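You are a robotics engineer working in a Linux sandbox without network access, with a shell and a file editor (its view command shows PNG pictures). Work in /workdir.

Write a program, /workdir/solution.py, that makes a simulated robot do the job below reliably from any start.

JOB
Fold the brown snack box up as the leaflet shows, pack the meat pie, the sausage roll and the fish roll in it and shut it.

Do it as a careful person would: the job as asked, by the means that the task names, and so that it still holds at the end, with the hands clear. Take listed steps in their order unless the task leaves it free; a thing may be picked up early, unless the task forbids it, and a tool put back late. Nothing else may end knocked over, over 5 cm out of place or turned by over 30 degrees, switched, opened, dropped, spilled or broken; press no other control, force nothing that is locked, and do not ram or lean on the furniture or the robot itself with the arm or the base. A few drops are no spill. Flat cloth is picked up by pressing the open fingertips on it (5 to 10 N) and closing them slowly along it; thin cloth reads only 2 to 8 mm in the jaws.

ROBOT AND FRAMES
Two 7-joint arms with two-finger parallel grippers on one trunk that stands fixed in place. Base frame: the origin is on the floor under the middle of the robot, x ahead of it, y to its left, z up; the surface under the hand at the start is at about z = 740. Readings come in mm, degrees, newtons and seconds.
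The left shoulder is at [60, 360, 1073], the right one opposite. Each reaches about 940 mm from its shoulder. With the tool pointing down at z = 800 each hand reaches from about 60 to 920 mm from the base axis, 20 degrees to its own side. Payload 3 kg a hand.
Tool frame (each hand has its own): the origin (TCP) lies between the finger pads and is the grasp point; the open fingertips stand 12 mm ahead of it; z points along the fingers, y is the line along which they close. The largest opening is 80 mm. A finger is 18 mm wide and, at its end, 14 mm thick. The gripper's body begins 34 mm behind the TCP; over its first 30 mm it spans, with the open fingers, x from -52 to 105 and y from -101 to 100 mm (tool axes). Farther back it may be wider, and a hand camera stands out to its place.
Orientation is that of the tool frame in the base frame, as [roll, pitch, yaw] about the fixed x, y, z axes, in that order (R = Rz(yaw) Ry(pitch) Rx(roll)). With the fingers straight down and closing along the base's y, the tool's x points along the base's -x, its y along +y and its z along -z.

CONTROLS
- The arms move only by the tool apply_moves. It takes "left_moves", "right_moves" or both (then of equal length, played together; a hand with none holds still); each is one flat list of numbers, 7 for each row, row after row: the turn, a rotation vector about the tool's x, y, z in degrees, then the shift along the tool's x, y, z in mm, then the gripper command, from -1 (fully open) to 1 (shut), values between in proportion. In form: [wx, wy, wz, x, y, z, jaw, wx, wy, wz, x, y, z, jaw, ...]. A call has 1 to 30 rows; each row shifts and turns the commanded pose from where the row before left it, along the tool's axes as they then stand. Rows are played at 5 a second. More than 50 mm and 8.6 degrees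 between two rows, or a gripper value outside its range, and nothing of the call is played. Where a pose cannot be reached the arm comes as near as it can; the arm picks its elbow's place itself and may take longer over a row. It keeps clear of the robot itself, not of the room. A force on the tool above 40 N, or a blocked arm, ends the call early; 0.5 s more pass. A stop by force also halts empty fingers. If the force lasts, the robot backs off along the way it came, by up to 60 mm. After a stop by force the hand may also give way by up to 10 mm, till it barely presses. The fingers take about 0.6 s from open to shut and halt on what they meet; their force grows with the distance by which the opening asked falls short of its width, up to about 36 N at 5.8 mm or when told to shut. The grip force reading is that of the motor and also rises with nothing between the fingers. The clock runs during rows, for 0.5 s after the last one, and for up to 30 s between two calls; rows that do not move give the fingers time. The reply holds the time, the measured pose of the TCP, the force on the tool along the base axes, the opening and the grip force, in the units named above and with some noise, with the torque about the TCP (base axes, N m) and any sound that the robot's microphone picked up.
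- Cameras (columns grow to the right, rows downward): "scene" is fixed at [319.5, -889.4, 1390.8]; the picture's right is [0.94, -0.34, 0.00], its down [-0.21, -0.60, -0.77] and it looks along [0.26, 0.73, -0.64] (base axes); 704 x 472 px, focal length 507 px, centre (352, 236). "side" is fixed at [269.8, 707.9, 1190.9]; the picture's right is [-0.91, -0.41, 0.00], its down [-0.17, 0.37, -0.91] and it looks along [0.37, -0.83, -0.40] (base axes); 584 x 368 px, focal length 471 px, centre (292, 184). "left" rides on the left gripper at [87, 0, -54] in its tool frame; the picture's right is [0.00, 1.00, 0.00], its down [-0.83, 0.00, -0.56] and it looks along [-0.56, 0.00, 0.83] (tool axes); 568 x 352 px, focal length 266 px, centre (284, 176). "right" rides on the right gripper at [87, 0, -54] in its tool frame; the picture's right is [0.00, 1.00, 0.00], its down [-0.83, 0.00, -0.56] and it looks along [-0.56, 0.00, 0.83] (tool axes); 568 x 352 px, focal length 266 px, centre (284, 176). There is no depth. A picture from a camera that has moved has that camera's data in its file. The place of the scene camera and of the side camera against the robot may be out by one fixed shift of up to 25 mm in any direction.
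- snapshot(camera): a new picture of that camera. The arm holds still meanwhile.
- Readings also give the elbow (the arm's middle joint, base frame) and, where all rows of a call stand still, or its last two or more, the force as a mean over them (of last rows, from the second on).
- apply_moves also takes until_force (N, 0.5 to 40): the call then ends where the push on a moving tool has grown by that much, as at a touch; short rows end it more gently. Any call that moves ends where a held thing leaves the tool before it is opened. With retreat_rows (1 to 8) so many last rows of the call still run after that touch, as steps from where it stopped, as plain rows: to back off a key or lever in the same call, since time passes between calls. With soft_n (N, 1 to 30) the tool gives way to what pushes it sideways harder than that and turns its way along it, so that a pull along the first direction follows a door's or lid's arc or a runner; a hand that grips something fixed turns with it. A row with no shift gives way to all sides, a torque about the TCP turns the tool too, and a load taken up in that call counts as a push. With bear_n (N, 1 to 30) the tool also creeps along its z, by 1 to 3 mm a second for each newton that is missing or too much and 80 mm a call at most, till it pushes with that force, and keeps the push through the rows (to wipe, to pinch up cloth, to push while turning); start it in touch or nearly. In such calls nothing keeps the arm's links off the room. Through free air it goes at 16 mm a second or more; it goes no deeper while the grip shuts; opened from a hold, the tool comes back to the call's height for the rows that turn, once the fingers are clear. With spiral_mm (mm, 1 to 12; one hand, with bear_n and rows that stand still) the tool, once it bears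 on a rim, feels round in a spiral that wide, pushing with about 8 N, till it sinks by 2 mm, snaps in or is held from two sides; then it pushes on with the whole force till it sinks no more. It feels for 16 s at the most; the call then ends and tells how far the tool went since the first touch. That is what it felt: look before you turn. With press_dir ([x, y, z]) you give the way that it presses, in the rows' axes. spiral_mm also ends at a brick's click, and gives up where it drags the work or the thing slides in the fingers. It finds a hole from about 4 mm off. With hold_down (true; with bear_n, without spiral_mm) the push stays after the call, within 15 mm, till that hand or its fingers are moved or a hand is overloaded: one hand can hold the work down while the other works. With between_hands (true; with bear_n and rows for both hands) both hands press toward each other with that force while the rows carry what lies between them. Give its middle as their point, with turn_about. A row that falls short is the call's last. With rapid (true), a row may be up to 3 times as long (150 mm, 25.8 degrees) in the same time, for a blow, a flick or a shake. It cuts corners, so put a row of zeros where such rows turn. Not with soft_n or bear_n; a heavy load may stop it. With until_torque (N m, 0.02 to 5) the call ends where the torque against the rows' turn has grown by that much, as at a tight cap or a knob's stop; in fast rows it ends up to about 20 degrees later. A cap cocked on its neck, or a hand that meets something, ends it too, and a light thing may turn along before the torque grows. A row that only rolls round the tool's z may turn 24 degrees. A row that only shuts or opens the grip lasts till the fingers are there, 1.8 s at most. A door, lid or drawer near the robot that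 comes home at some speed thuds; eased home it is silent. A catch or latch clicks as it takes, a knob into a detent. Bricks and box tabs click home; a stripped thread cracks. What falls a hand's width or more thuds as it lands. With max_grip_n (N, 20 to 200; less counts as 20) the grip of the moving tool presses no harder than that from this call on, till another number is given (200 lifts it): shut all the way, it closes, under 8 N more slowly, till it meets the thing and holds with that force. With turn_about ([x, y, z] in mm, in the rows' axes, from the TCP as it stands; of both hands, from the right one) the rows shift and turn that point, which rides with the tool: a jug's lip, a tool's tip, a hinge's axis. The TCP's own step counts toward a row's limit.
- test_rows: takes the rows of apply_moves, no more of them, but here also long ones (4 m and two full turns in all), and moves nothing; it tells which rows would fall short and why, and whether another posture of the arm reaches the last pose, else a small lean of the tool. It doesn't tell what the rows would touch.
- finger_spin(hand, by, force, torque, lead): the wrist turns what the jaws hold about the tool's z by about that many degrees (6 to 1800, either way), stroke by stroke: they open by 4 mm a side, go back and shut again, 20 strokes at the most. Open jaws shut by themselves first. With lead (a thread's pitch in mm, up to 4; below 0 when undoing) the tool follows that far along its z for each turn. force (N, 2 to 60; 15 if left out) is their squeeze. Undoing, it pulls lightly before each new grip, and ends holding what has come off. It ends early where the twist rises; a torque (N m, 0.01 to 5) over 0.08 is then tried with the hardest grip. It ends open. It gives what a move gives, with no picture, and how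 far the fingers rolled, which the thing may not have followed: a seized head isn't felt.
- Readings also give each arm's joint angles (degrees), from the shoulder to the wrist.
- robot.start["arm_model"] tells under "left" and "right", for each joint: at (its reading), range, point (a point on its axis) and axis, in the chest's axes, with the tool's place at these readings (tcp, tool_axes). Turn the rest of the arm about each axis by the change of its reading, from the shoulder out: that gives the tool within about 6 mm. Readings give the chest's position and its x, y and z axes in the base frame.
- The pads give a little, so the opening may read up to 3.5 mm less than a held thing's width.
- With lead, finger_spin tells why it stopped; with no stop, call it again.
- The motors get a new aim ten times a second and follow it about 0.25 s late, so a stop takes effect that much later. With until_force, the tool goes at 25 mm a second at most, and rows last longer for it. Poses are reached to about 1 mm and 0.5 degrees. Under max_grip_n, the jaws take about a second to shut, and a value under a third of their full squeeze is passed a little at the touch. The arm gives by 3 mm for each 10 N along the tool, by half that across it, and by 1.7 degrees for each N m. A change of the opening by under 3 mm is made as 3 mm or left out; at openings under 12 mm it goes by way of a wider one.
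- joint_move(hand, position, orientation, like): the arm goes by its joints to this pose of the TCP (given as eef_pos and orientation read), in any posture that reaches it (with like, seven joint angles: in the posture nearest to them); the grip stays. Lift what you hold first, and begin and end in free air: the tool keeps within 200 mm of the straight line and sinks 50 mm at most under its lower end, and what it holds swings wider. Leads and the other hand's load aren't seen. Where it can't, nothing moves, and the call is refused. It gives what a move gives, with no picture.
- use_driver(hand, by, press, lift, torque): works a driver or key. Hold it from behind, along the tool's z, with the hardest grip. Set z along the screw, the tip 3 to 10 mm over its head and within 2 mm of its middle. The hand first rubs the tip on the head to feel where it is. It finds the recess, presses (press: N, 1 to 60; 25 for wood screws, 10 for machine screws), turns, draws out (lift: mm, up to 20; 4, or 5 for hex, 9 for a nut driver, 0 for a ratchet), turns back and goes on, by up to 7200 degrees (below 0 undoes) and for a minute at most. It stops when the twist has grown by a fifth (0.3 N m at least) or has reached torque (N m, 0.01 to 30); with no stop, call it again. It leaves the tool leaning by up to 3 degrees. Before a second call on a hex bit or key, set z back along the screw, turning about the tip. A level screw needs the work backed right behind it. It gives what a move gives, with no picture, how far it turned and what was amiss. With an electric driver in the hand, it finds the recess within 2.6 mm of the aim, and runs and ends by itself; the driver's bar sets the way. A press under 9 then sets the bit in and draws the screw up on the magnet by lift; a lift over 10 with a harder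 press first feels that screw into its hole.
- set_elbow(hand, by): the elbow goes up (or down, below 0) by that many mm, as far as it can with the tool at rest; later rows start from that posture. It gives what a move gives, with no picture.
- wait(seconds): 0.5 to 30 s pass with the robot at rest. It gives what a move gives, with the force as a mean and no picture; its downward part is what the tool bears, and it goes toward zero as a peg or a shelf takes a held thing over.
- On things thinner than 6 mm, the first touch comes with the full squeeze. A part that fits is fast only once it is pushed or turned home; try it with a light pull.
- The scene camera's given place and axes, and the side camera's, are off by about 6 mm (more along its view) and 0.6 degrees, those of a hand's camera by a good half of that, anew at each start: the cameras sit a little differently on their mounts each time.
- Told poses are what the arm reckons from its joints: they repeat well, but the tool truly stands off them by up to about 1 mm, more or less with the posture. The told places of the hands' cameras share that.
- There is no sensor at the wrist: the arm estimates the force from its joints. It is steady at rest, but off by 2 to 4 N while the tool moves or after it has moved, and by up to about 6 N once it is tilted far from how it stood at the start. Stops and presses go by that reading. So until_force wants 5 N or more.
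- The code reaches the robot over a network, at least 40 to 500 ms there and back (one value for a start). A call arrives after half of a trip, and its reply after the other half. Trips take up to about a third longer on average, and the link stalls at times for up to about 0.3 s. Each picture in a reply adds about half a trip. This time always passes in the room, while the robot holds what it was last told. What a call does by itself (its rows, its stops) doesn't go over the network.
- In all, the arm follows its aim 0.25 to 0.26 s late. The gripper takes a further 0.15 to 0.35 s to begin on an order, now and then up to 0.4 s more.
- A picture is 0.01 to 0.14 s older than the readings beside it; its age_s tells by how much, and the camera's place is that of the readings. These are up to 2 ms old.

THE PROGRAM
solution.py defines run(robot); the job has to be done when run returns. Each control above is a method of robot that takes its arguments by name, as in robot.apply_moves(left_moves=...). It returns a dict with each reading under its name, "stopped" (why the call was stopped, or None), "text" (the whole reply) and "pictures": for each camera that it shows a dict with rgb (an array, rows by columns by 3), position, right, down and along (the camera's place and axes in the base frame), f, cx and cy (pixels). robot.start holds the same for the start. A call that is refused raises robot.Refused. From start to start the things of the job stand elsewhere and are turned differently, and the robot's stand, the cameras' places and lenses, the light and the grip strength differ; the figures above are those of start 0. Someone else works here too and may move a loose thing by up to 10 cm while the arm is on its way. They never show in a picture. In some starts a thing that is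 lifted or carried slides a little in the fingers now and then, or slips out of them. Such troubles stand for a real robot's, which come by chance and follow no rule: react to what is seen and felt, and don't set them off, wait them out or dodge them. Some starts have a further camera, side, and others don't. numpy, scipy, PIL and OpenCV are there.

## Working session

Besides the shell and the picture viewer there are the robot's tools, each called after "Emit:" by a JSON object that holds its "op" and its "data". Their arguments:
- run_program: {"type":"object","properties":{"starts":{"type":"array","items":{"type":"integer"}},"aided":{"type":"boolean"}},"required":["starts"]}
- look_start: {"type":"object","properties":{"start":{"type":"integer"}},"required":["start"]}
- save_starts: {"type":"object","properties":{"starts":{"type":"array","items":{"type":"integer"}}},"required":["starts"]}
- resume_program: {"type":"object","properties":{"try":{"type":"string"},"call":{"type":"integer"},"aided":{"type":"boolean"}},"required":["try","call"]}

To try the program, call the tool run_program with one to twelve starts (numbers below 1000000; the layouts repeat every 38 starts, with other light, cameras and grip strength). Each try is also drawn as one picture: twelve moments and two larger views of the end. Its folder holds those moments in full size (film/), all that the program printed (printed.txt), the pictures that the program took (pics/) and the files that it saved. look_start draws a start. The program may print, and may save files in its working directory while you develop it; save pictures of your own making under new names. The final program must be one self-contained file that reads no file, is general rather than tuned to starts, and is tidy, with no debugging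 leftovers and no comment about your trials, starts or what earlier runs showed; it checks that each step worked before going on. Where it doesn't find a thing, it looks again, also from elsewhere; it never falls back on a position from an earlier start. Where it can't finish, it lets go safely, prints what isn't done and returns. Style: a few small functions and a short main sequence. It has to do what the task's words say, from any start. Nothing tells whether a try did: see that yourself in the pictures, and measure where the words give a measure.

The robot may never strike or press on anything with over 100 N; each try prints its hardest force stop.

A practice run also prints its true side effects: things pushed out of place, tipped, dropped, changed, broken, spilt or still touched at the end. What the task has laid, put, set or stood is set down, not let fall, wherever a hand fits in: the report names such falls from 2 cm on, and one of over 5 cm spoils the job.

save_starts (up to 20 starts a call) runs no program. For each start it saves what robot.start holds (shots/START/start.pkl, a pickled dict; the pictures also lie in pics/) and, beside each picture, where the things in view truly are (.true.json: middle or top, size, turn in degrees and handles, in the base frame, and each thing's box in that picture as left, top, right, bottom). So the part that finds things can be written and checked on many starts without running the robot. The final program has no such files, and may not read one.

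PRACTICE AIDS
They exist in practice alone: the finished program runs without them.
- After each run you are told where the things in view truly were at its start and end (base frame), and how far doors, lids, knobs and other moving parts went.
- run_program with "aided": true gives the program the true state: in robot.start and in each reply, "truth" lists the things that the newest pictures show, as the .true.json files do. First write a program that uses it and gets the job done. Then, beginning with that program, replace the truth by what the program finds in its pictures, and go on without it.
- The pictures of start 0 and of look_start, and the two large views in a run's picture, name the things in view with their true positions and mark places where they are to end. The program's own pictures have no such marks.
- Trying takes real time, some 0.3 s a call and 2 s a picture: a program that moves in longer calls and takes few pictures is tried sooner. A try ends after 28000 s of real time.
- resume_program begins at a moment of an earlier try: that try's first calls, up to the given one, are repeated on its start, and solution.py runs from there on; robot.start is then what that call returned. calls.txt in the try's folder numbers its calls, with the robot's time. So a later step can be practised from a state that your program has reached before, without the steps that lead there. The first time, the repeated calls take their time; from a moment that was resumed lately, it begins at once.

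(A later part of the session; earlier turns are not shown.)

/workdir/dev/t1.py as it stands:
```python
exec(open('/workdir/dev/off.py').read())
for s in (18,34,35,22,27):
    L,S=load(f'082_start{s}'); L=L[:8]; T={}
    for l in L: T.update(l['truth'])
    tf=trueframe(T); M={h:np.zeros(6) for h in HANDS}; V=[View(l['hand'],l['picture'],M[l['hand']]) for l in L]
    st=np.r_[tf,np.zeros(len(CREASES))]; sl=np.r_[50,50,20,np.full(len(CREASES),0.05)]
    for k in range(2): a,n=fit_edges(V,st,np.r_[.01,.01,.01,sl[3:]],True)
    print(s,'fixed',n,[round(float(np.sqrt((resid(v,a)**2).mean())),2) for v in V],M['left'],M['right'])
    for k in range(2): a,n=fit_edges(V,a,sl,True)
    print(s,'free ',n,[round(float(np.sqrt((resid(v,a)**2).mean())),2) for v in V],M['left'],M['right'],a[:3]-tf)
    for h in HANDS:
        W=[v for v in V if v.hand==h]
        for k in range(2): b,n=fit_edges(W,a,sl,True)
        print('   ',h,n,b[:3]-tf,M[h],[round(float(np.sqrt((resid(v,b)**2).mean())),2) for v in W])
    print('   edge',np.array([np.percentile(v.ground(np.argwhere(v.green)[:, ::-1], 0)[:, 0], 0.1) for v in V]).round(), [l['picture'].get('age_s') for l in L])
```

View /workdir/dev/t.png

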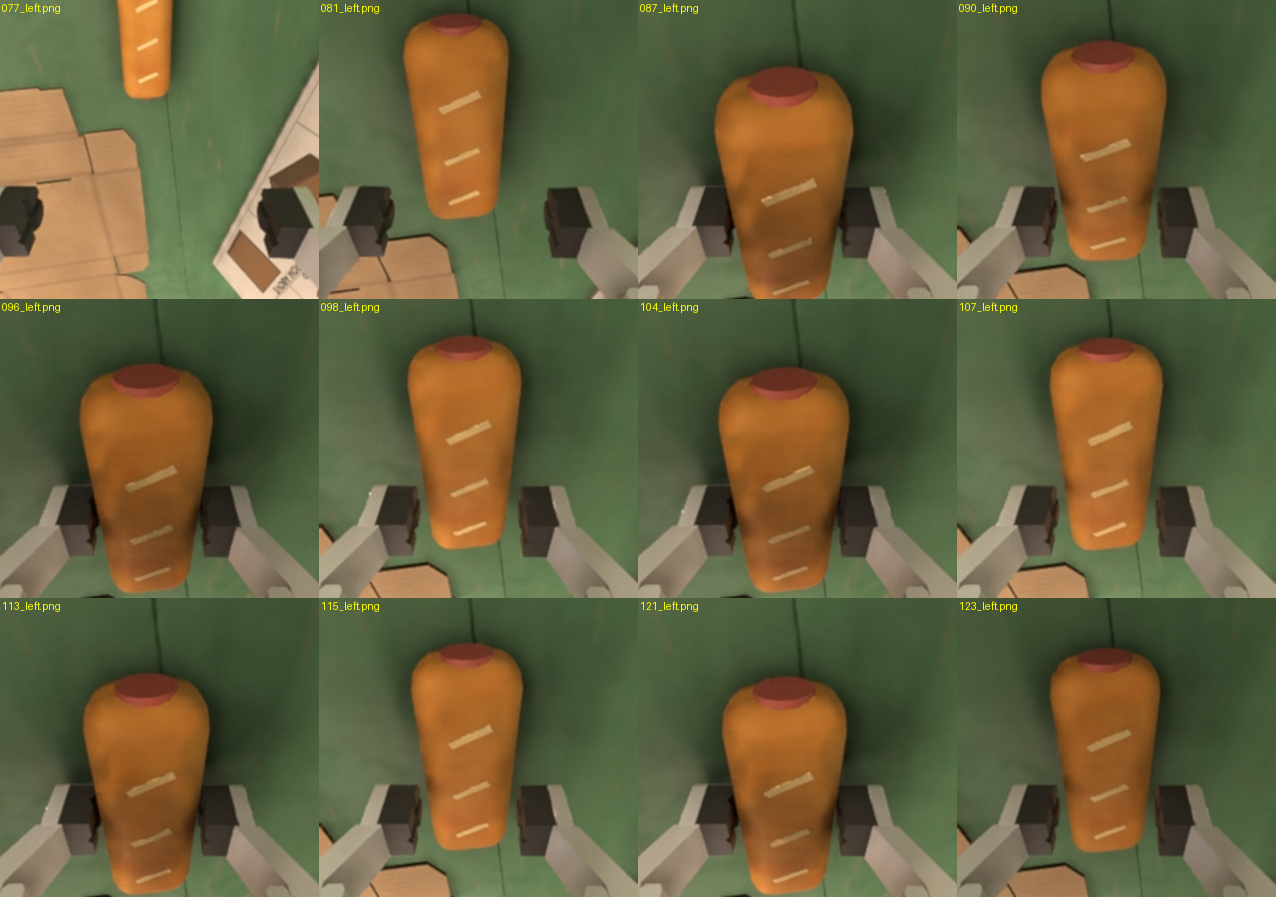

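```bash
cd /workdir; ls; cat src/f_pack.py
```

```text
dev
mk.py
pics
runs
shots
solution.py
src
start0


# ---------------------------------------------------------------- pastries

# The rim is the height of the outline seen from above, the gaps are the gentlest and the firmest opening to grip with,
# and the give is how far, in pixels of the hand's camera, it may settle in a sound grip.
Pastry = namedtuple('Pastry', 'width slenderness rim slot gaps give')
PASTRIES = {'meat pie': Pastry(57, 2.0, 7.5, (-37, 19, -90), (52.6, 50), 3),
            'sausage roll': Pastry(38, 2.9, 19, (46, 19, -90), (36.2, 34.2), 7),
            'fish roll': Pastry(30, 3.9, 17, (9, -60, 0), (28.3, 26.9), 5)}
LOW, HIGH = 38, 72  # the heights that take a pastry over the others and over the box's wall


def footprint(place, length=115, width=55):
    return placed(np.mgrid[-0.5:0.5:11j, -0.5:0.5:9j].reshape(2, -1).T * (length, width), place)


def offset(place, other):
    """How far the other place is off: along, across and turned."""
    return np.abs([*placed(other[:2] - place[:2], (0, 0, -place[2])), (other[2] - place[2] + 90) % 180 - 90])


def distance(place):
    return np.linalg.norm(place[:2] - SHOULDER['left'])


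def grasp_at(place, gap):
    """The grasp in a pastry's frame. Far from the shoulder the hand has to lean back to get there."""
    x, y = SHOULDER['left'] - place[:2]
    lean = np.degrees(np.arcsin(np.clip((distance(place) - 790) / 219, 0, 0.4)))
    return level(pose(0, 0, 0, 0, *lean * unit(np.degrees(np.arctan2(y, x)) - place[2] + 90), gap), 2.5)


def vantage_views(cell):
    for x, y in ((0, 250), (60, 450), (0, 0), (200, 250)):
        cell.rise(130)
        cell.go(BASE, [pose(cell.edge + x, y, 380, 0, gap=80)] * 2)
        yield cell.view('left')


def unlikeness(blob, kind):
    return abs(blob.slenderness - PASTRIES[kind].slenderness)


def sight(cell, place):
    """The kind and place of the pastry nearest to where one is expected."""
    view = cell.view('left')
    seen = [blob for blob in blobs(view, cell.box) if np.linalg.norm(blob.place[:2] - place[:2]) < 130]
    if not seen:
        return None, place
    blob = min(seen, key=lambda blob: np.linalg.norm(blob.place[:2] - place[:2]))
    kind = min(PASTRIES, key=partial(unlikeness, blob))
    middle = view.ground(view.project(np.r_[blob.place[:2], 12]), PASTRIES[kind].rim)
    return kind, np.r_[middle, place[2] + (blob.place[2] - place[2] + 90) % 180 - 90]


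def close_in(cell, place, kinds):
    """Come down over a pastry of one of these kinds, aiming anew till it is seen right under the open jaws."""
    for _ in range(5):
        cell.go(place, [moved(level(grasp_at(place, 80), 30), back=120)] * 2)
        kind, found = sight(cell, place)
        if (offset(place, found) > (30, 30, 20)).any():
            place = found
            continue
        if kind not in kinds:
            break
        grasp = grasp_at(found, PASTRIES[kind].width + 18)
        cell.go(found, [level(grasp, 100), level(grasp, 62)])
        cell.go(found, [level(grasp, 42)] * 2, until_force=6)
        check, place = sight(cell, found)
        if check and (offset(found, place) < (12, 5, 8)).all():
            if distance(found) < 818:
                return kind, found
            place = draw_nearer(cell, kind, found)
        cell.rise(130)
    return None, place


def covered(points, pastries):
    return any((np.abs(placed(points - place[:2], (0, 0, -place[2]))) < (58, width / 2)).all(1).any()
               for place, width, _ in pastries)


def make_room(cell, pastry, seen):
    """Push a pastry along its length if a neighbour lies where the fingers have to go. Returns its place."""
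    (place, width, _), others = pastry, [other for other in seen if other is not pastry]
    ends = [end for end in (1, -1) if not covered(footprint(place, 230, 26) + 25 * end * unit(place[2]), others)]
    if not ends or not covered(footprint(place, 22, width + 44), others):
        return place
    end = min(ends, key=lambda end: np.linalg.norm(placed((80 * end, 0), place) - (cell.edge + 150, 330)))
    finger = moved(grasp_at(place, 12), x=-80 * end, z=2)
    cell.go(place, [moved(finger, z=130), moved(finger, z=40)])
    if lower(cell, place, finger):
        cell.go(place, [moved(finger, x=94 * end)], until_force=8)
    cell.rise(130)
    return np.r_[placed((80 * end, 0), place), place[2]]


def lower(cell, frame, p, short=8):
    """Go down to a pose, or to a touch that little short of it. Returns False where something is in the way."""
    for _ in range(3):
        if cell.go(frame, [p, p], until_force=6):
            return True
        cell.go(BASE, [moved(cell.aim[0], z=1.5)])
        if cell.aim[0, 2] < p[2] + short:
            return True
    return False


def straddle(cell, kind, place):
    """Lower the open jaws round the pastry under them. Returns their pose in its frame."""
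    grasp = grasp_at(place, PASTRIES[kind].width + 18)
    if not lower(cell, place, grasp):
        raise Failed(f'something is in the way beside the {kind}')
    return np.r_[0, 0, cell.aim[0, 2], grasp[3:]]


def pastry_end(cell):
    """How far the pastry between the jaws reaches up the hand camera's picture. That stays while it is held."""
    view = cell.view('left')
    x, y = int(view.picture['cx']), int(view.picture['cy'])
    strip = view.warm[y + 60:y - 115:-1, x - 20:x + 20].mean(1)
    return (strip * np.cumprod(ndimage.maximum_filter1d(strip, 5) > 0.2)).sum()


def pinch(cell, grasp, gap):
    """Close the jaws from this base pose to about that gap. Returns the opening to go on asking for.

    Jaws that are stopped short of their order press on hard, which a slim roll does not stand. For these they make
    their smallest step, 3 mm, from right beside it, and the order is eased while they are under way.
    """
    if gap > 45:
        cell.go(BASE, [moved(grasp, gap=gap)] * 9)
        return np.clip(cell.reading['left_opening'], gap - 1.5, gap)
    cell.go(BASE, [moved(grasp, gap=gap + 5.6)])
    cell.go(BASE, [moved(grasp, gap=cell.reading['left_opening'] - 2.5)])
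    eased = cell.reading['left_opening'] - 1.25
    cell.go(BASE, [moved(grasp, z=1, gap=eased - 1.2)] + [moved(grasp, z=z, gap=eased) for z in (0, 1, 0)])
    return eased


def take(cell, kind, place):
    """Grip the pastry under the open jaws and try the hold with a low bounce. Returns the grasp and the pastry's end.

    Where it stays behind, the next grip is closer. Where the pie tips, that also goes toward the end that sank.
    """
    width, *_, gaps, give = PASTRIES[kind]
    grasp = straddle(cell, kind, place)
    for _ in range(6):
        grasp[6] = pinch(cell, in_base(grasp, place), np.interp(cell.slips[kind], (0, 7), gaps))
        end, cell.loaded = pastry_end(cell), True
        cell.go(place, [moved(grasp, z=z) for z in (3, 5, 19, 19, 5, 5, 19, 19, 19, 19)])
        change = pastry_end(cell) - end
        if abs(change) < give:
            return grasp, end
        cell.slips[kind] += 1
        loose = moved(grasp, gap=width + 18)
        grasp[0] += 2 * np.sign(change) * (kind == 'meat pie' and change < 19)
        cell.go(place, [moved(loose, z=z, gap=grasp[6]) for z in (13, 8, 5, 3, 1, 0)] + [loose] * 3
                + [moved(grasp, gap=width + 18)] * 2)
        cell.loaded = False
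    raise Failed(f'the {kind} does not stay in the fingers')


def glide(start, end, pace):
    """Steps that ease off from the start and in to the end."""
    rows = 4 + int(np.max(np.abs(end - start) / pace))
    return [start + share * (end - start) for share in np.sin(np.linspace(0, np.pi / 2, rows)[1:]) ** 2]


def draw_nearer(cell, kind, place):
    """Slide a pastry in from where the hand leans too much to lift it. Returns its new place."""
    loose = straddle(cell, kind, place)
    goal = place + np.r_[SHOULDER['left'] - place[:2], 0] * (1 - 798 / distance(place))
    grasp = moved(loose, z=1, gap=pinch(cell, in_base(loose, place), PASTRIES[kind].gaps[0]))
    cell.go(BASE, [in_base(grasp, frame) for frame in glide(place, goal, 6)])
    cell.go(goal, [loose] * 3)
    return goal


def carry(cell, grasp, place, goal, height=LOW):
    lifted = moved(grasp, z=height)
    rise = glide(cell.aim[0], in_base(lifted, place), 5)
    cell.go(BASE, rise + [in_base(lifted, frame) for frame in glide(place, goal, (16, 16, 8))])


def transfer(cell, kind, place, goal, height=LOW, floor=0., halt=None):
    """Carry a pastry at this height and set it down on a floor of that height, or else take it back.

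    With a halt, it stays low up to there, where the hold is looked at once more.
    """
    grasp, end = take(cell, kind, place)
    if halt is not None:
        carry(cell, grasp, place, halt)
        if abs(pastry_end(cell) - end) > 2.5 * PASTRIES[kind].give:
            cell.slips[kind] += 1
            carry(cell, grasp, halt, place)
            raise Failed(f'the {kind} has slipped')
    carry(cell, grasp, place if halt is None else halt, goal, height)
    if not lower(cell, goal, moved(grasp, z=floor + 2), 16):
        carry(cell, grasp, goal, place, height)
        raise Failed(f'something lies where the {kind} has to go')
    loose, cell.loaded = moved(cell.aim[0], gap=PASTRIES[kind].width + 7), False
    cell.go(BASE, [loose, loose, level(loose, 80)], step=20)


def work_zone(cell):
    """The part of the table that the card and the hands go over while the box is folded."""
    far = max(500, cell.edge + 105) + 210
    card = np.vstack(outlines(cell.box))[:, :2]
    corners = [(300, -600), (far, -600), (far, 150), (300, 150), placed((125, 195), cell.box[:3])]
    return cv2.convexHull(np.vstack([card, corners]).astype(np.float32))


def in_the_way(place, zone, margin):
    near = max(cv2.pointPolygonTest(zone, point.tolist(), True) for point in footprint(place)) > -margin
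    return near or distance(place) > 800 - margin


def parking_spot(view, place, width, zone):
    spots = np.insert(np.mgrid[400:880:12, 0:660:12].reshape(2, -1).T, 2, -90, axis=1)
    for margin in (40, 0):
        for spot in spots[np.linalg.norm(spots[:, :2] - place[:2], axis=1).argsort()]:
            ground = np.insert(footprint(spot, 135 + margin, width + 54 + margin), 2, 0, axis=1)
            if sample(view.green, view.project(ground)).min() > 0.5 and not in_the_way(spot, zone, 38):
                return spot.astype(float)
    raise Failed('there is no free spot on the table')


def clear_table(cell):
    """Set aside the pastries that lie where the card has to go, or too far off to be packed with the hand upright."""
    zone = work_zone(cell)
    for _ in range(7):
        for view in vantage_views(cell):
            seen = blobs(view, cell.box)
            if len(seen) >= len(PASTRIES):
                break
        blocking = [pastry for pastry in seen if in_the_way(pastry.place, zone, 18)]
        if not blocking:
            return
        pastry = max(blocking, key=lambda pastry: pastry.place[1])
        kind, place = close_in(cell, make_room(cell, pastry, seen), PASTRIES)
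        if kind:
            transfer(cell, kind, place, parking_spot(view, place, PASTRIES[kind].width, zone))
    raise Failed('a pastry is still in the way')


def slot_of(cell, kind):
    x, y, angle = PASTRIES[kind].slot
    return np.r_[placed((x, y), cell.box[:3]), cell.box[2] + angle]


def fetch(cell, kind):
    packed = [slot_of(cell, other) for other in list(PASTRIES)[:list(PASTRIES).index(kind)]]
    for view in vantage_views(cell):
        seen = blobs(view, cell.box)
        loose = [blob for blob in seen if all((offset(slot, blob.place) > (30, 20, 20)).any() for slot in packed)]
        for pastry in sorted(loose, key=partial(unlikeness, kind=kind)):
            found, place = close_in(cell, make_room(cell, pastry, seen), [kind])
            if found:
                return place
    raise Failed(f'the {kind} is not to be seen')


def pack(cell, kind):
    shift(cell, max(500, cell.edge + 105), -25)
    cell.move(right=[pose(20, -420, 250, 90, gap=80)])
    slot, place = slot_of(cell, kind), fetch(cell, kind)
    halt = np.r_[placed((PASTRIES[kind].slot[0], 170), cell.box[:3]), slot[2]]
    transfer(cell, kind, place, slot, HIGH, 2 * HALF, halt if place[1] > halt[1] else None)
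    cell.go(slot, [pose(0, 0, 150, 0, gap=80)] * 2)
    seen, place = sight(cell, slot)
    if seen != kind or (offset(slot, place) > (12, 8, 12)).any():
        raise Failed(f'the {kind} does not lie in its place')


# ---------------------------------------------------------------- shutting

def lid_point(angle, s, off=0.):
    """(y, z) of the lid's outer face, s from its crease, with the back wall upright."""
    return (-96.4, 54.35) + s * unit(90 - angle) + (HALF + off) * unit(180 - angle)


def on_lid_back(angle, off=0):
    s = np.interp(angle, (0, 42, 60), (165, 90, 55))
    return Section(0, 0, 90, 90).at(*lid_point(angle, s, off), -np.interp(angle, (0, 30), (38, 28)), -9)


def on_flap(lid, flap, s=25, off=0):
    point = lid_point(lid, 183, -HALF) + s * unit(90 - lid - flap) + (HALF + off) * unit(180 - lid - flap)
    return Section(0, 0, 90, -90).at(*point, 22)


def astride_lid(angle, out=0, up=0, gap=60):
    """Open jaws over the box's back edge: one finger steadies the back wall and the other one bears on the lid."""
    rest = 90 - angle
    lean = rest + np.degrees(np.arcsin((unit(rest) @ (12.35, 0.9) + HALF) / gap))
    return FRONT.at(-97 - out, 42 + up, -lean, gap / 2, gap)


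def swing_lid_over(cell):
    lid = Section(0, -96.6, -90, 90, 236)
    way = [lid.on(angle, np.interp(angle, (25, 70), (55, 35)), 18) for angle in np.linspace(17, 90, 22)]
    grip = pose(91.5, 55, 38, -90, rx=-38)
    take_wall(cell, 'left', grip, 24,
              right=[pose(0, -420, 230, 90, rx=20), moved(way[0], y=-70, z=60), moved(way[0], y=-50), way[0]])
    cell.move([moved(grip, z=-z) for z in (1, 2, 3)])
    cell.move(right=way + [on_lid_back(angle) for angle in np.linspace(0, 42, 15)])
    clear = moved(grip, back=35, gap=24)
    cell.move([grip, *leave_wall(grip, 24)[:2], clear, moved(clear, y=90, z=20, gap=0), pose(0, 160, 140, -90, rx=-22)])
    cell.move(right=[on_lid_back(angle) for angle in (*np.linspace(42, 60, 9), *[60] * 5)])


def shut_lid(cell):
    """Swing the lid over, steer its flap in behind the front wall, and press it home."""
    swing_lid_over(cell)
    cell.move([on_flap(60, 58, off=off) for off in (25, 8, 2)] + [on_flap(60, 66), on_flap(60, 75)])
    cell.move(right=[moved(on_lid_back(60), y=-20, z=25), astride_lid(57, 25, 45), astride_lid(57, 12, 8),
                     astride_lid(58, 4), astride_lid(60), astride_lid(60)])
    course = ((61, 83, 25), (62, 90, 27), (64, 96, 29), (66, 102, 30), (68, 104, 30), (70, 105, 30), (72, 105, 30),
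              (74, 105, 30), (76, 105, 30), (78, 103, 26), (80, 100, 21), (82, 97, 15))
    cell.move([on_flap(*key) for key in course], [astride_lid(key[0]) for key in course], step=4)
    cell.move([on_flap(82, 97, 15, off) for off in (2, 4, 8, 16)] + [pose(0, 160, 90, -90, rx=-22)])
    cell.move(right=[astride_lid(angle) for angle in (*range(83, 93), *[92] * 15, 90, 86)]
              + [astride_lid(82, 3), astride_lid(80, 15, 10), astride_lid(80, 40, 100)])
```

```bash
cd /workdir; cat src/a_head.py src/b_vision.py src/c_pastry.py src/g_main.py
```

```text
"""Fold the snack box, pack the three pastries in it and shut it.

Lengths are in mm and angles in degrees; z is the height over the table. Most poses are given in the box's frame:
its origin is the middle of the box's floor, y points to the front wall and x to the side wall far from the robot.
"""
import contextlib
import re
from collections import Counter, namedtuple
from functools import partial

import cv2
import numpy as np
from scipy import ndimage, optimize
from scipy.spatial.transform import Rotation

TABLE = np.array([0, 0, 740.])
SHOULDER = {'left': np.array([60, 360]), 'right': np.array([60, -360])}
HANDS = tuple(SHOULDER)
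HALF = 1.35  # half the card's thickness


class Failed(Exception):
    """A move or a search did not work out."""


def turn(x=0., y=0., z=0.):
    return cv2.Rodrigues(np.radians([x, y, z]))[0]


def unit(angle):
    return np.array([np.cos(np.radians(angle)), np.sin(np.radians(angle))])


def placed(points, frame):
    """Points of the plane, given in a frame (x, y, angle), in the base frame."""
    return np.asarray(points) @ turn(z=frame[2])[:2, :2].T + frame[:2]


def blank():
    """The cut card. Each panel has a parent, a crease (a point of it and the way across it) and an outline."""
    def whole(half):
        return half + [(-x, y) for x, y in half[::-1]]
    panels = {
        'floor': (None, None, whole([(91.5, 96.5), (91.5, -96.6)])),
        'front wall': ('floor', (0, 96.5, 90), whole([(91.5, 96.5), (91.5, 149.5)])),
        'inner wall': ('front wall', (0, 149.5, 90), whole([(88.5, 149.5), (86, 209), (68, 209), (66, 212), (35, 212),
                                                            (33, 209)])),
        'back wall': ('floor', (0, -96.6, -90), whole([(90, -96.6), (90, -149.6)])),
        'lid': ('back wall', (0, -149.6, -90), whole([(87.1, -149.6), (87.1, -332.6)])),
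        'flap': ('lid', (0, -332.6, -90), whole([(81, -332.6), (71, -377)]))}
    for name, s in (('near', -1), ('far', 1)):
        side = [(91.5, 93.2), (144.7, 93.2), (144.7, -93.2), (91.5, -93.2)]
        wing = [(87.1, -155), (100, -159), (112.5, -170), (123, -186), (132, -206), (132, -308), (87.1, -325)]
        panels[name + ' side'] = ('floor', (91.5 * s, 0, 90 - 90 * s), np.multiply(side, (s, 1)))
        panels[name + ' wing'] = ('lid', (87.1 * s, 0, 90 - 90 * s), np.multiply(wing, (s, 1)))
        for end, e, tip in (('front', 1, 154.3), ('back', -1, 152.6)):
            ear = [(93.5, 93.2), (93.5, tip), (132, tip), (142.7, tip - 19), (142.7, 93.2)]
            panels[f'{name} {end} ear'] = (name + ' side', (0, 93.2 * e, 90 * e), np.multiply(ear, (s, e)))
    return panels


PANELS = blank()
CREASES = list(PANELS)[1:]


# ---------------------------------------------------------------- seeing

class View:
    """A hand camera's picture, sorted into green table and warm-coloured things on it."""

    def __init__(self, hand, picture, mount):
        self.hand, self.picture, self.mount = hand, picture, mount
        self.rgb = picture['rgb'].astype(np.float32)
        smooth = cv2.GaussianBlur(self.rgb, (0, 0), 1)
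        red, green, blue = np.moveaxis(smooth / (smooth.sum(2, keepdims=True) + 12), 2, 0)
        self.green = ndimage.binary_opening((green - red > 0.05) & (green - blue > 0.05), iterations=2)
        self.warm = (red - green > 0.03) & (red - blue > 0.11)
        self.table = np.zeros(self.green.shape, np.uint8)
        if self.green.any():
            cv2.fillConvexPoly(self.table, cv2.convexHull(cv2.findNonZero(self.green.astype(np.uint8))), 1)
        self.votes = (self.warm * self.table - 1. * self.green).astype(np.float32)

    def camera(self):
        axes = np.array([self.picture[k] for k in ('right', 'down', 'along')], float).T
        return axes @ turn(*self.mount[3:]), self.picture['position'] - TABLE + axes @ self.mount[:3]

    def project(self, points):
        axes, place = self.camera()
        p, c = (points - place) @ axes, self.picture
        return p[..., :2] * c['f'] / np.maximum(p[..., 2:], 20) + (c['cx'] - 0.5, c['cy'] - 0.5)

    def ground(self, pixels, z):
        """Where the rays of these pixels meet the height z."""
        axes, place = self.camera()
        c = self.picture
        rays = np.insert((pixels - (c['cx'] - 0.5, c['cy'] - 0.5)) / c['f'], 2, 1, axis=-1) @ axes.T
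        return place[:2] + rays[..., :2] * (z - place[2]) / rays[..., 2:]

    def cover(self, outlines):
        mask = np.zeros(self.green.shape, np.uint8)
        for outline in outlines:
            cv2.fillPoly(mask, [np.round(16 * self.project(outline)).astype(np.int32)], 1, shift=4)
        return mask


def sample(image, pixels):
    return ndimage.map_coordinates(image, [pixels[..., 1], pixels[..., 0]], np.float32, order=1)


def panel_frames(state):
    """Each panel's axes and origin, for a state made of the box's x, y, angle and the angles of its creases."""
    frames = {'floor': (turn(z=state[2]), np.array([state[0], state[1], HALF]))}
    for name, angle in zip(CREASES, state[3:]):
        parent, (x, y, way), _ = PANELS[name]
        axes, origin = frames[parent]
        fold = turn(*unit(way - 90) * angle)
        frames[name] = axes @ fold, origin + axes @ ((x, y, 0) - fold @ (x, y, 0))
    return frames


def outlines(state):
    return [PANELS[name][2] @ axes[:, :2].T + origin for name, (axes, origin) in panel_frames(state).items()]


def rim():
    """Points along all panels' edges: the panel's number, the point, the way along the edge and the way out."""
    rows = []
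    for k, (_, _, outline) in enumerate(PANELS.values()):
        outline = np.array(outline, float)
        sense = np.sign(cv2.contourArea(outline.astype(np.float32), True))
        for a, b in zip(outline, np.roll(outline, -1, 0)):
            length = np.linalg.norm(b - a)
            dx, dy = (b - a) / length
            rows += [(k, *(a + s * np.array([dx, dy])), dx, dy, sense * dy, -sense * dx)
                     for s in np.arange(4, length - 3, 7)]
    rows = np.array(rows)
    return rows[:, 0].astype(int), rows[:, 1:3], rows[:, 3:5], rows[:, 5:]


RIM = rim()


def rim_points(state):
    """The rim in the base frame: points, ways along, ways out and the panels' normals."""
    axes, origins = (np.array(part)[RIM[0]] for part in zip(*panel_frames(state).values()))
    points, along, out = (np.einsum('nij,nj->ni', axes[:, :, :2], part) for part in RIM[1:])
    return points + origins, along, out, axes[:, :, 2]


def match_edges(view, state, reach):
    """Find the card's border with the table near each rim point that the model shows against the table."""
    points, along, out, normals = rim_points(state)
    pixels = view.project(points)
    across = (view.project(points + along) - pixels)[:, ::-1] * (1, -1)
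    across /= np.linalg.norm(across, axis=1, keepdims=True) + 1e-9
    across *= np.sign(((view.project(points + out) - pixels) * across).sum(1, keepdims=True))
    faces = HALF * normals * np.sign(((view.project(points + normals) - pixels) * across).sum(1, keepdims=True))
    pixels = view.project(points + faces)
    free = sample(view.cover(outlines(state)), pixels + 3 * across) < 0.1
    steps = np.arange(-reach - 3, reach + 3.1, 0.5)
    line = pixels[:, None] + steps[:, None] * across[:, None]
    tint = sample(view.rgb[..., 1] - view.rgb[..., 0], line)
    fits = (sample(view.warm, line[:, :-12]) > 0.9) & (sample(view.green, line[:, 12:]) > 0.9)
    fits &= (tint[:, 5:-7] < 0) & (tint[:, 7:-5] > 0)
    cost = np.where(fits, np.abs(steps[6:-6]), np.inf)
    found = np.flatnonzero(free & np.isfinite(cost.min(1)))
    first = cost[found].argmin(1)
    window = tint[found[:, None], first[:, None] + np.arange(13)]
    inside, outside = window[:, :2].mean(1, keepdims=True), window[:, -2:].mean(1, keepdims=True)
    shift = steps[first] - 0.25 + 0.5 * ((outside - window) / (outside - inside + 1e-6)).clip(0, 1).sum(1)
    return found, faces[found], across[found], pixels[found] + shift[:, None] * across[found]


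def fit_edges(views, state, slack, calibrate=False):
    """Refine the state (and the cameras' mounts) on the card's borders. Returns it and how many points agree."""
    mounts = list({view.hand: view.mount for view in views}.values()) if calibrate else []
    prior = np.concatenate([state, *mounts])
    slack = np.concatenate([slack] + [(5, 5, 10, 0.6, 0.6, 0.6)] * len(mounts))

    def misses(values):
        for k, mount in enumerate(mounts):
            mount[:] = values[len(state) + 6 * k:][:6]
        points = rim_points(values[:len(state)])[0]
        return np.concatenate([((view.project(points[found] + faces) - seen) * across).sum(1)
                               for view, (found, faces, across, seen) in zip(views, matches)])

    values = prior.copy()
    for reach in (14, 10, 6, 4, 3, 3):
        matches = [match_edges(view, values[:len(state)], reach) for view in views]
        miss = misses(values)
        slopes = np.array([misses(values + 0.05 * step) - miss for step in np.eye(len(values))]).T / 0.05
        change = np.zeros(len(values))
        for _ in range(4):
            weighted = slopes.T / (1 + ((miss + slopes @ change) * 4 / reach) ** 2)
            change = np.linalg.solve(weighted @ slopes + np.diag(slack ** -2.),
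                                     (prior - values) / slack ** 2 - weighted @ miss)
        values += change
        miss = misses(values)
    return values[:len(state)], int((np.abs(miss) < 1).sum())


def overlap(views, state):
    shapes = outlines(state)
    return sum(float((view.votes * view.cover(shapes)).sum()) for view in views)


def settle(views, state):
    """Shift and turn the model till it covers the most card and the least table."""
    best = overlap(views, state)
    for size in (24, 12, 6, 3):
        steps = np.eye(3, len(state)) * [[size], [size], [size / 4]]
        while True:
            score, trial = max(((overlap(views, state + step), state + step) for step in (*steps, *-steps)),
                               key=lambda pair: pair[0])
            if score <= best:
                break
            best, state = score, trial
    return state


def search(views, state):
    """Try the model everywhere on the table."""
    grid = np.mgrid[400:860:20, -400:200:20].reshape(2, -1).T
    results = []
    for angle in range(-60, 61, 6):
        points, _, out, _ = rim_points(np.r_[0, 0, angle, state[3:]])
        inner = (points - 14 * out)[::6] + np.insert(grid, 2, 0, axis=1)[:, None]
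        scores = sum(sample(view.votes, view.project(inner)).sum(1) for view in views)
        results.append((scores.max(), *grid[scores.argmax()], angle))
    trials = [settle(views, np.r_[pose, state[3:]]) for _, *pose in sorted(results)[-3:]]
    return max(trials, key=lambda trial: overlap(views, trial))


Blob = namedtuple('Blob', 'place width slenderness')  # a place is x, y and the way of the thing's length


def blobs(view, state):
    """The pastry-like things in a view: warm ones on the table, and on the box those yellower than its card."""
    box = view.cover(outlines(state)) > 0
    yellow = cv2.GaussianBlur(view.rgb[..., 0] - view.rgb[..., 2], (0, 0), 1)
    card = np.median(yellow[box & view.warm]) if (box & view.warm).any() else 0
    near_box = ndimage.binary_dilation(box, iterations=4)
    mask = ndimage.binary_fill_holes(view.warm & np.where(near_box, yellow > 1.45 * card, view.table > 0))
    labels, _ = ndimage.label(ndimage.binary_opening(mask, iterations=2))
    found = []
    for k in np.flatnonzero(np.bincount(labels.ravel())[1:] > 80) + 1:
        blob = labels == k
        ring = ndimage.binary_dilation(blob, iterations=6) & ~ndimage.binary_dilation(blob, iterations=3)
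        middle, (length, width), way = cv2.minAreaRect(view.ground(np.argwhere(blob)[:, ::-1], 12).astype(np.float32))
        if width > length:
            length, width, way = width, length, way + 90
        if (view.green | near_box)[ring].mean() > 0.5 and 80 < length < 160 and 20 < width < 85:
            found.append(Blob(np.array([*middle, (way + 135) % 180 - 135]), width, length / width))
    return found


# ---------------------------------------------------------------- the job

def ears(side, angle):
    return {f'{side} {end} ear': angle for end in ('front', 'back')}


STEPS = [  # what is done, how, and the angles at which the creases should rest after it
    ('find the card', survey, None),
    ('clear the table', clear_table, None),
    ('lay the card along the edge', bring_to_edge, None),
    ('fold up the near side', fold_near_side, {'near side': 89, **ears('near', -32)}),
    ('loosen the crease of the inner wall', crease_inner_wall, {'inner wall': 16}),
    ('fold up the far side', fold_far_side, {'far side': 88, **ears('far', -26)}),
    ('turn in the front ears', turn_front_ears, {'near front ear': 80, 'far front ear': 80}),
    ('turn in the back ears', turn_back_ears, {'near back ear': 80, 'far back ear': 80}),
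    ('fold the inner wall', fold_inner_wall, {'inner wall': 84}),
    ('raise the front wall', raise_front_wall, {'front wall': 49, 'inner wall': 82}),
    ('roll the inner wall over', roll_inner_wall, {'front wall': 90, 'inner wall': 180, 'near side': 90, 'far side': 90,
                                                   'near front ear': 90, 'far front ear': 90}),
    ('tuck in the back ears', tuck_back_ears, {'near back ear': 96, 'far back ear': 96}),
    ('raise the back wall', raise_back_wall, {'back wall': 26}),
    ('fold the near wing', fold_near_wing, {'back wall': 24, 'near wing': 95}),
    ('fold the far wing', fold_far_wing, {'back wall': 24, 'far wing': 95}),
    ('fold the flap', fold_flap, {'back wall': 24, 'flap': 58}),
    ('pack the meat pie', partial(pack, kind='meat pie'), None),
    ('pack the sausage roll', partial(pack, kind='sausage roll'), None),
    ('pack the fish roll', partial(pack, kind='fish roll'), {}),
    ('shut the lid', shut_lid, {'back wall': 90, 'lid': 90, 'flap': 90})]


def attempt(cell, name, action, expected):
    """Do a step and check it; where it went wrong, let go, look at how things stand and try again."""
    for _ in range(4):
        try:
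            action(cell)
            if expected is not None:
                cell.look(expected)
            wrong = [crease for crease, angle in (expected or {}).items()
                     if angle > 0 and abs(cell.angle(crease) - angle) > min(14, angle / 2)]
            if not wrong:
                return True
            print(f'Could not {name}: the {wrong[0]} stands at {cell.angle(wrong[0]):.0f} degrees.')
        except (Failed, cell.robot.Refused) as trouble:
            print(f'Could not {name}: {trouble}.')
            recover(cell)
    return False


def recover(cell):
    """Set down a pastry that is still held, open both hands, draw them back and look at the box."""
    with contextlib.suppress(Failed, cell.robot.Refused):
        if cell.loaded:
            cell.loaded = False
            cell.go(BASE, [level(cell.aim[0], 4)], until_force=6)
        loose = [moved(p, gap=min(max(p[6] + 12, 24), 80)) for p in cell.aim]
        cell.go(BASE, *([p, p, moved(p, back=40)] for p in loose))
    with contextlib.suppress(Failed, cell.robot.Refused):
        if cell.edge:
            cell.look()


def run(robot):
    cell = Cell(robot)
    for k, step in enumerate(STEPS):
        if not attempt(cell, *step):
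            print('Not done:', ', '.join(name for name, *_ in STEPS[k:]) + '.')
            return
    print('The box is folded, packed and shut.')
```

```bash
cd /workdir; cat src/d_motion.py; cat dev/grips.py; cat /tmp/t1.py; ls runs | tail -30
```

```text
# ---------------------------------------------------------------- moving

DOWN = np.diag([-1., 1, -1])
BASE = np.zeros(3)
ELBOW_OUT = 28  # the third joint's angle that keeps the forearms clear of each other


def pose(x, y, z, yaw, rx=0., ry=0., gap=0.):
    """The middle of the fingertips, the hand's turn about the vertical, its lean about x and y, and its opening."""
    return np.array([x, y, z, yaw, rx, ry, gap], float)


def axes_of(p):
    return turn(p[4], p[5]) @ turn(z=p[3]) @ DOWN


def tcp_of(p):
    return p[:3] + TABLE - 12 * axes_of(p)[:, 2]


def in_base(p, frame):
    return np.r_[placed(p[:2], frame), p[2], p[3] + frame[2], placed(p[4:6], (0, 0, frame[2])), p[6]]


def moved(p, x=0, y=0, z=0, back=0, gap=None):
    return np.r_[p[:3] + (x, y, z) - back * axes_of(p)[:, 2], p[3:6], p[6] if gap is None else gap]


def level(p, z):
    """The pose with the lowest corner of its fingertips at the height z."""
    return moved(p, z=z - p[2] + np.abs(axes_of(p)[2, :2]) @ (9, 14 + p[6] / 2))


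def tipped(p, pivot, tilt, share=1.):
    """The pose swung about a level axis; the hand's own lean follows by this share."""
    return np.r_[pivot + turn(*tilt) @ (p[:3] - pivot), p[3], p[4:6] + share * np.asarray(tilt), p[6]]


def row(start, end):
    axes = axes_of(start)
    spin = Rotation.from_matrix(axes.T @ axes_of(end)).as_rotvec(degrees=True)
    return [*spin, *axes.T @ (tcp_of(end) - tcp_of(start)), np.clip(1 - end[6] / 40, -1, 1)]


class Arms:
    """Plays ways made of poses. `aim` holds both hands' commanded poses, in the base frame."""

    def __init__(self, robot):
        self.robot, self.reading, self.clicks = robot, robot.start, 0
        self.aim = np.array([pose(0, 0, 0, 0, gap=80)] * 2)
        self.aim = self.measured()

    def measured(self):
        poses = self.aim.copy()
        for hand, p in zip(HANDS, poses):
            axes = Rotation.from_euler('xyz', self.reading[hand + '_orientation'], degrees=True).as_matrix()
            p[:3] = self.reading[hand + '_eef_pos'] + 12 * axes[:, 2] - TABLE
            x, y, z = axes[:, 2]
            p[4:6] = np.degrees(np.arctan2(np.hypot(x, y), -z)) * np.array([y, -x]) / (np.hypot(x, y) + 1e-9)
            x, y, _ = turn(p[4], p[5]).T @ -axes[:, 0]
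            p[3] += (np.degrees(np.arctan2(y, x)) - p[3] + 180) % 360 - 180
        return poses

    def split(self, goals, step):
        """Cut the way from the aim through the goals into rows."""
        path, last = [], self.aim
        for goal in goals:
            change = goal - last
            need = max(np.linalg.norm(change[:, :3], axis=1).max() / step,
                       np.linalg.norm(change[:, 3:6], axis=1).max() / 8, 1)
            rows = np.linspace(last, goal, int(np.ceil(need - 1e-6)) + 1)[1:]
            rows[:, :, 6] = goal[:, 6]
            path += list(rows)
            last = goal
        return path

    def play(self, path, **guard):
        poses = np.array([self.aim] + path)
        moves = {hand + '_moves': [float(v) for a, b in zip(poses[:-1, k], poses[1:, k]) for v in row(a, b)]
                 for k, hand in enumerate(HANDS)}
        self.reading, self.aim = self.robot.apply_moves(**moves, **guard), path[-1]
        self.clicks += self.reading['text'].count('click')
        stop = self.reading['stopped'] or re.search('hand out of reach.*', self.reading['text'])
        if stop:
            self.aim = self.measured()
        return stop and (stop if isinstance(stop, str) else stop.group())

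    def go(self, frame, left=(), right=(), step=40, **guard):
        """Move both hands together through their poses. Returns False where the guard ended the move at a touch."""
        ways = [[in_base(p, frame) for p in way] or [aim] for way, aim in zip((left, right), self.aim)]
        goals = [np.array([way[min(k, len(way) - 1)] for way in ways]) for k in range(max(map(len, ways)))]
        path, restarts = self.split(goals, step), 0
        # Jaws that settle on something report a lost hold, and a hand that only holds the card down may feel a jolt.
        passing = ['held thing'] + [f'({hand} hand): the force' for hand, way in zip(HANDS, (left, right)) if not way]
        while path:
            stop = self.play(path[:30], **guard)
            if not stop:
                path = path[30:]
            elif any(reason in stop for reason in passing) and restarts < 6:
                path = self.split(path[int(re.search(r'row (\d+)', stop).group(1)) - 1:], step)
                restarts += 1 if 'held thing' in stop else 3
            elif guard and 'reach' not in stop:
                return False
            else:
                raise Failed(stop)
        return True

    def swing(self, hand, frame, p, posture=None):
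        """Go by the joints, to come out in this posture, or else in the usual one with the elbow a little outward."""
        k, p = HANDS.index(hand), in_base(p, frame)
        if posture is None:
            x, y = p[:2] - SHOULDER[hand]
            side = 2 * k - 1
            bearing, stoop = np.degrees(np.arctan2(side * y, x)), 0.16 * (np.hypot(x, y) - 480)
            posture = bearing - ELBOW_OUT, stoop, ELBOW_OUT, 135 - stoop, -stoop / 2, 50, bearing - side * p[3]
        orientation = Rotation.from_matrix(axes_of(p)).as_euler('xyz', degrees=True)
        self.reading = self.robot.joint_move(hand=hand, position=tcp_of(p).tolist(), orientation=orientation.tolist(),
                                             like=[float(v) for v in posture])
        self.aim[k, :6] = p[:6]
        self.aim = self.measured()

    def rise(self, z):
        self.go(BASE, *([moved(p, z=max(z - p[2], 0))] for p in self.aim))


class Section:
    """An upright plane across a crease: u runs from (x, y) along `way`, and the hand leans that way."""

    def __init__(self, x, y, way, yaw, length=0., offset=9):
        self.origin, self.way, self.yaw, self.length, self.offset = np.array([x, y]), way, yaw, length, offset

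    def at(self, u, z, lean, offset=None, gap=0):
        """The pose whose fingertips have their middle `offset` further out than the point (u, z)."""
        du, dz = unit(-lean) * (self.offset if offset is None else offset)
        return pose(*self.origin + (u + du) * unit(self.way), z + dz, self.yaw, *lean * unit(self.way + 90), gap)

    def on(self, angle, lean=25, bite=10):
        """The side of the fingers against the panel folded to `angle`, their tips `bite` in from its edge."""
        edge = self.length * unit(angle) + HALF * unit(angle - 90) + (0, HALF)
        return self.at(*edge - bite * unit(max(angle, 90 - lean)), lean)


# ---------------------------------------------------------------- keeping track of the box

HOME = {'left': pose(-100, 150, 220, -90, gap=80), 'right': pose(20, -280, 250, 90, gap=80)}
OVERVIEW = pose(410, 230, 380, 0, gap=80), pose(410, -230, 380, 0, gap=80)


def stretch(hand, p):
    """The distance from the shoulder to the wrist."""
    return np.linalg.norm(p[:3] - 219 * axes_of(p)[:, 2] - (*SHOULDER[hand], 333))


def within_reach(hand, p, reach=740):
    out = p[:2] - SHOULDER[hand]
    return moved(p, *out * min(reach / np.linalg.norm(out) - 1, 0))


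class Cell(Arms):
    """The arms and what their cameras have found out: the table's edge, and the box's place and creases."""

    def __init__(self, robot):
        super().__init__(robot)
        self.mounts = {hand: np.zeros(6) for hand in HANDS}
        self.box = np.zeros(3 + len(CREASES))
        self.edge, self.loaded, self.slips = None, False, Counter()

    def move(self, left=(), right=(), **options):
        return self.go(self.box[:3], left, right, **options)

    def angle(self, crease):
        return self.box[3 + CREASES.index(crease)]

    def view(self, hand):
        return View(hand, self.robot.snapshot(camera=hand)['pictures'][hand], self.mounts[hand])

    def views_from(self, left, right):
        self.rise(130)
        self.go(BASE, [within_reach('left', left)] * 2, [within_reach('right', right)] * 2)
        for hand, p in zip(HANDS, self.aim):
            if abs(self.reading[hand + '_joint angles'][2] - ELBOW_OUT) > 10:
                self.swing(hand, BASE, p)
        return [self.view(hand) for hand in HANDS]

    def fit(self, views, expected):
        """Follow the box from its last state; the creases in `expected` may have come to any angle."""
        state = self.box.copy()
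        slack = np.r_[30, 30, 10, np.where(np.abs(state[3:]) > 4, 2, 0.5)]
        places = {3 + CREASES.index(crease): angle for crease, angle in expected.items()}
        state[list(places)], slack[list(places)] = list(places.values()), 5
        state = settle(views, state)
        for k, angle in places.items():
            trials = [np.r_[state[:k], angle + off, state[k + 1:]] for off in np.arange(-angle - 20, 110 - angle, 4)]
            state = max([state] + trials, key=lambda trial: overlap(views, trial) - 6 * abs(trial[k] - angle))
        return fit_edges(views, settle(views, state), slack)

    def look(self, expected=None):
        """Find the box anew, from above its two ends or else from higher up."""
        expected = expected or {}
        views = self.views_from(*(in_base(HOME[hand], self.box[:3]) for hand in HANDS))
        state, support = self.fit(views, expected)
        if support < 70:
            views += self.views_from(*OVERVIEW)
            self.box = search(views, state)
            state, support = self.fit(views, expected)
        if support < 70:
            raise Failed('the box is not to be seen')
        self.box = state
import glob,re,sys
for d in sorted(sum((glob.glob(f'/workdir/runs/{p}*') for p in sys.argv[1:]),[])):
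    last='';o=[];fl='';step='';end=False
    for l in open(d+'/log.txt'):
        if l[0]=='[': step=l
        if not ('pack' in step or 'clear' in step): continue
        t=l.split()
        if 'held thing' in l: fl+='!'
        if 'FAILED' in l: o.append('FAILED')
        if l.startswith('    END') or (l.startswith('    hold') and last=='hold'): end=True
        if l.startswith('    shut'): o.append(f"{fl}{t[1]}>{t[2]}"); fl=''
        if l.startswith('    hold'):
            if end: o[-1]+=f"[{float(t[5]):.0f}]{fl} |"; end=False
            else: o[-1]+=f"{fl}({t[2] if abs(float(t[2])-float(o[-1].split('>')[1]))>0.6 else ''}{'X' if abs(float(t[5]))>=3 else ''}{float(t[5]):+.0f})"
            fl=''
        if t and t[0] in('hold','shut'): last=t[0]
    print(d.split('/')[-1].replace('start',''),*o,fl)
import json,sys,numpy as np
from PIL import Image
src=open('/workdir/solution.py').read(); exec(src)
def load(run,n):
    d=json.load(open(f'/workdir/runs/{run}/pics/{n}_left.json')); d['rgb']=np.array(Image.open(f'/workdir/runs/{run}/pics/{n}_left.png').convert('RGB'))
    d['position']=np.array(d['position']); return View('left',d,np.zeros(6))
state=np.r_[582,-242,-18,np.zeros(len(CREASES))]
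out=[]
for n in ('030','032'):
    v=load('125_start77',n); print(n,[(b.place.round(),round(b.width),round(b.slenderness,1)) for b in blobs(v,state)])
    out.append(np.hstack([v.picture['rgb'],np.dstack([v.warm*255,v.green*255,v.table*90]).astype(np.uint8)]))
    s=cv2.GaussianBlur(v.rgb,(0,0),1); c=s/(s.sum(2,keepdims=True)+12)
    for p in ((350,100),(230,60),(330,30),(450,230),(100,230),(280,120),(330,320)): print(p,s[p[1],p[0]].round(),c[p[1],p[0]].round(3))
Image.fromarray(np.vstack(out)).save('dev/t.png')
121_start29
121_start30
122_start26
122_start33
122_start37
123_start26
124_start38
124_start60
124_start61
124_start65
124_start66
124_start69
124_start70
124_start71
124_start72
124_start73
124_start74
124_start75
125_start77
125_start78
125_start79
125_start80
125_start81
125_start82
125_start83
125_start84
125_start85
125_start86
125_start87
125_start88
```

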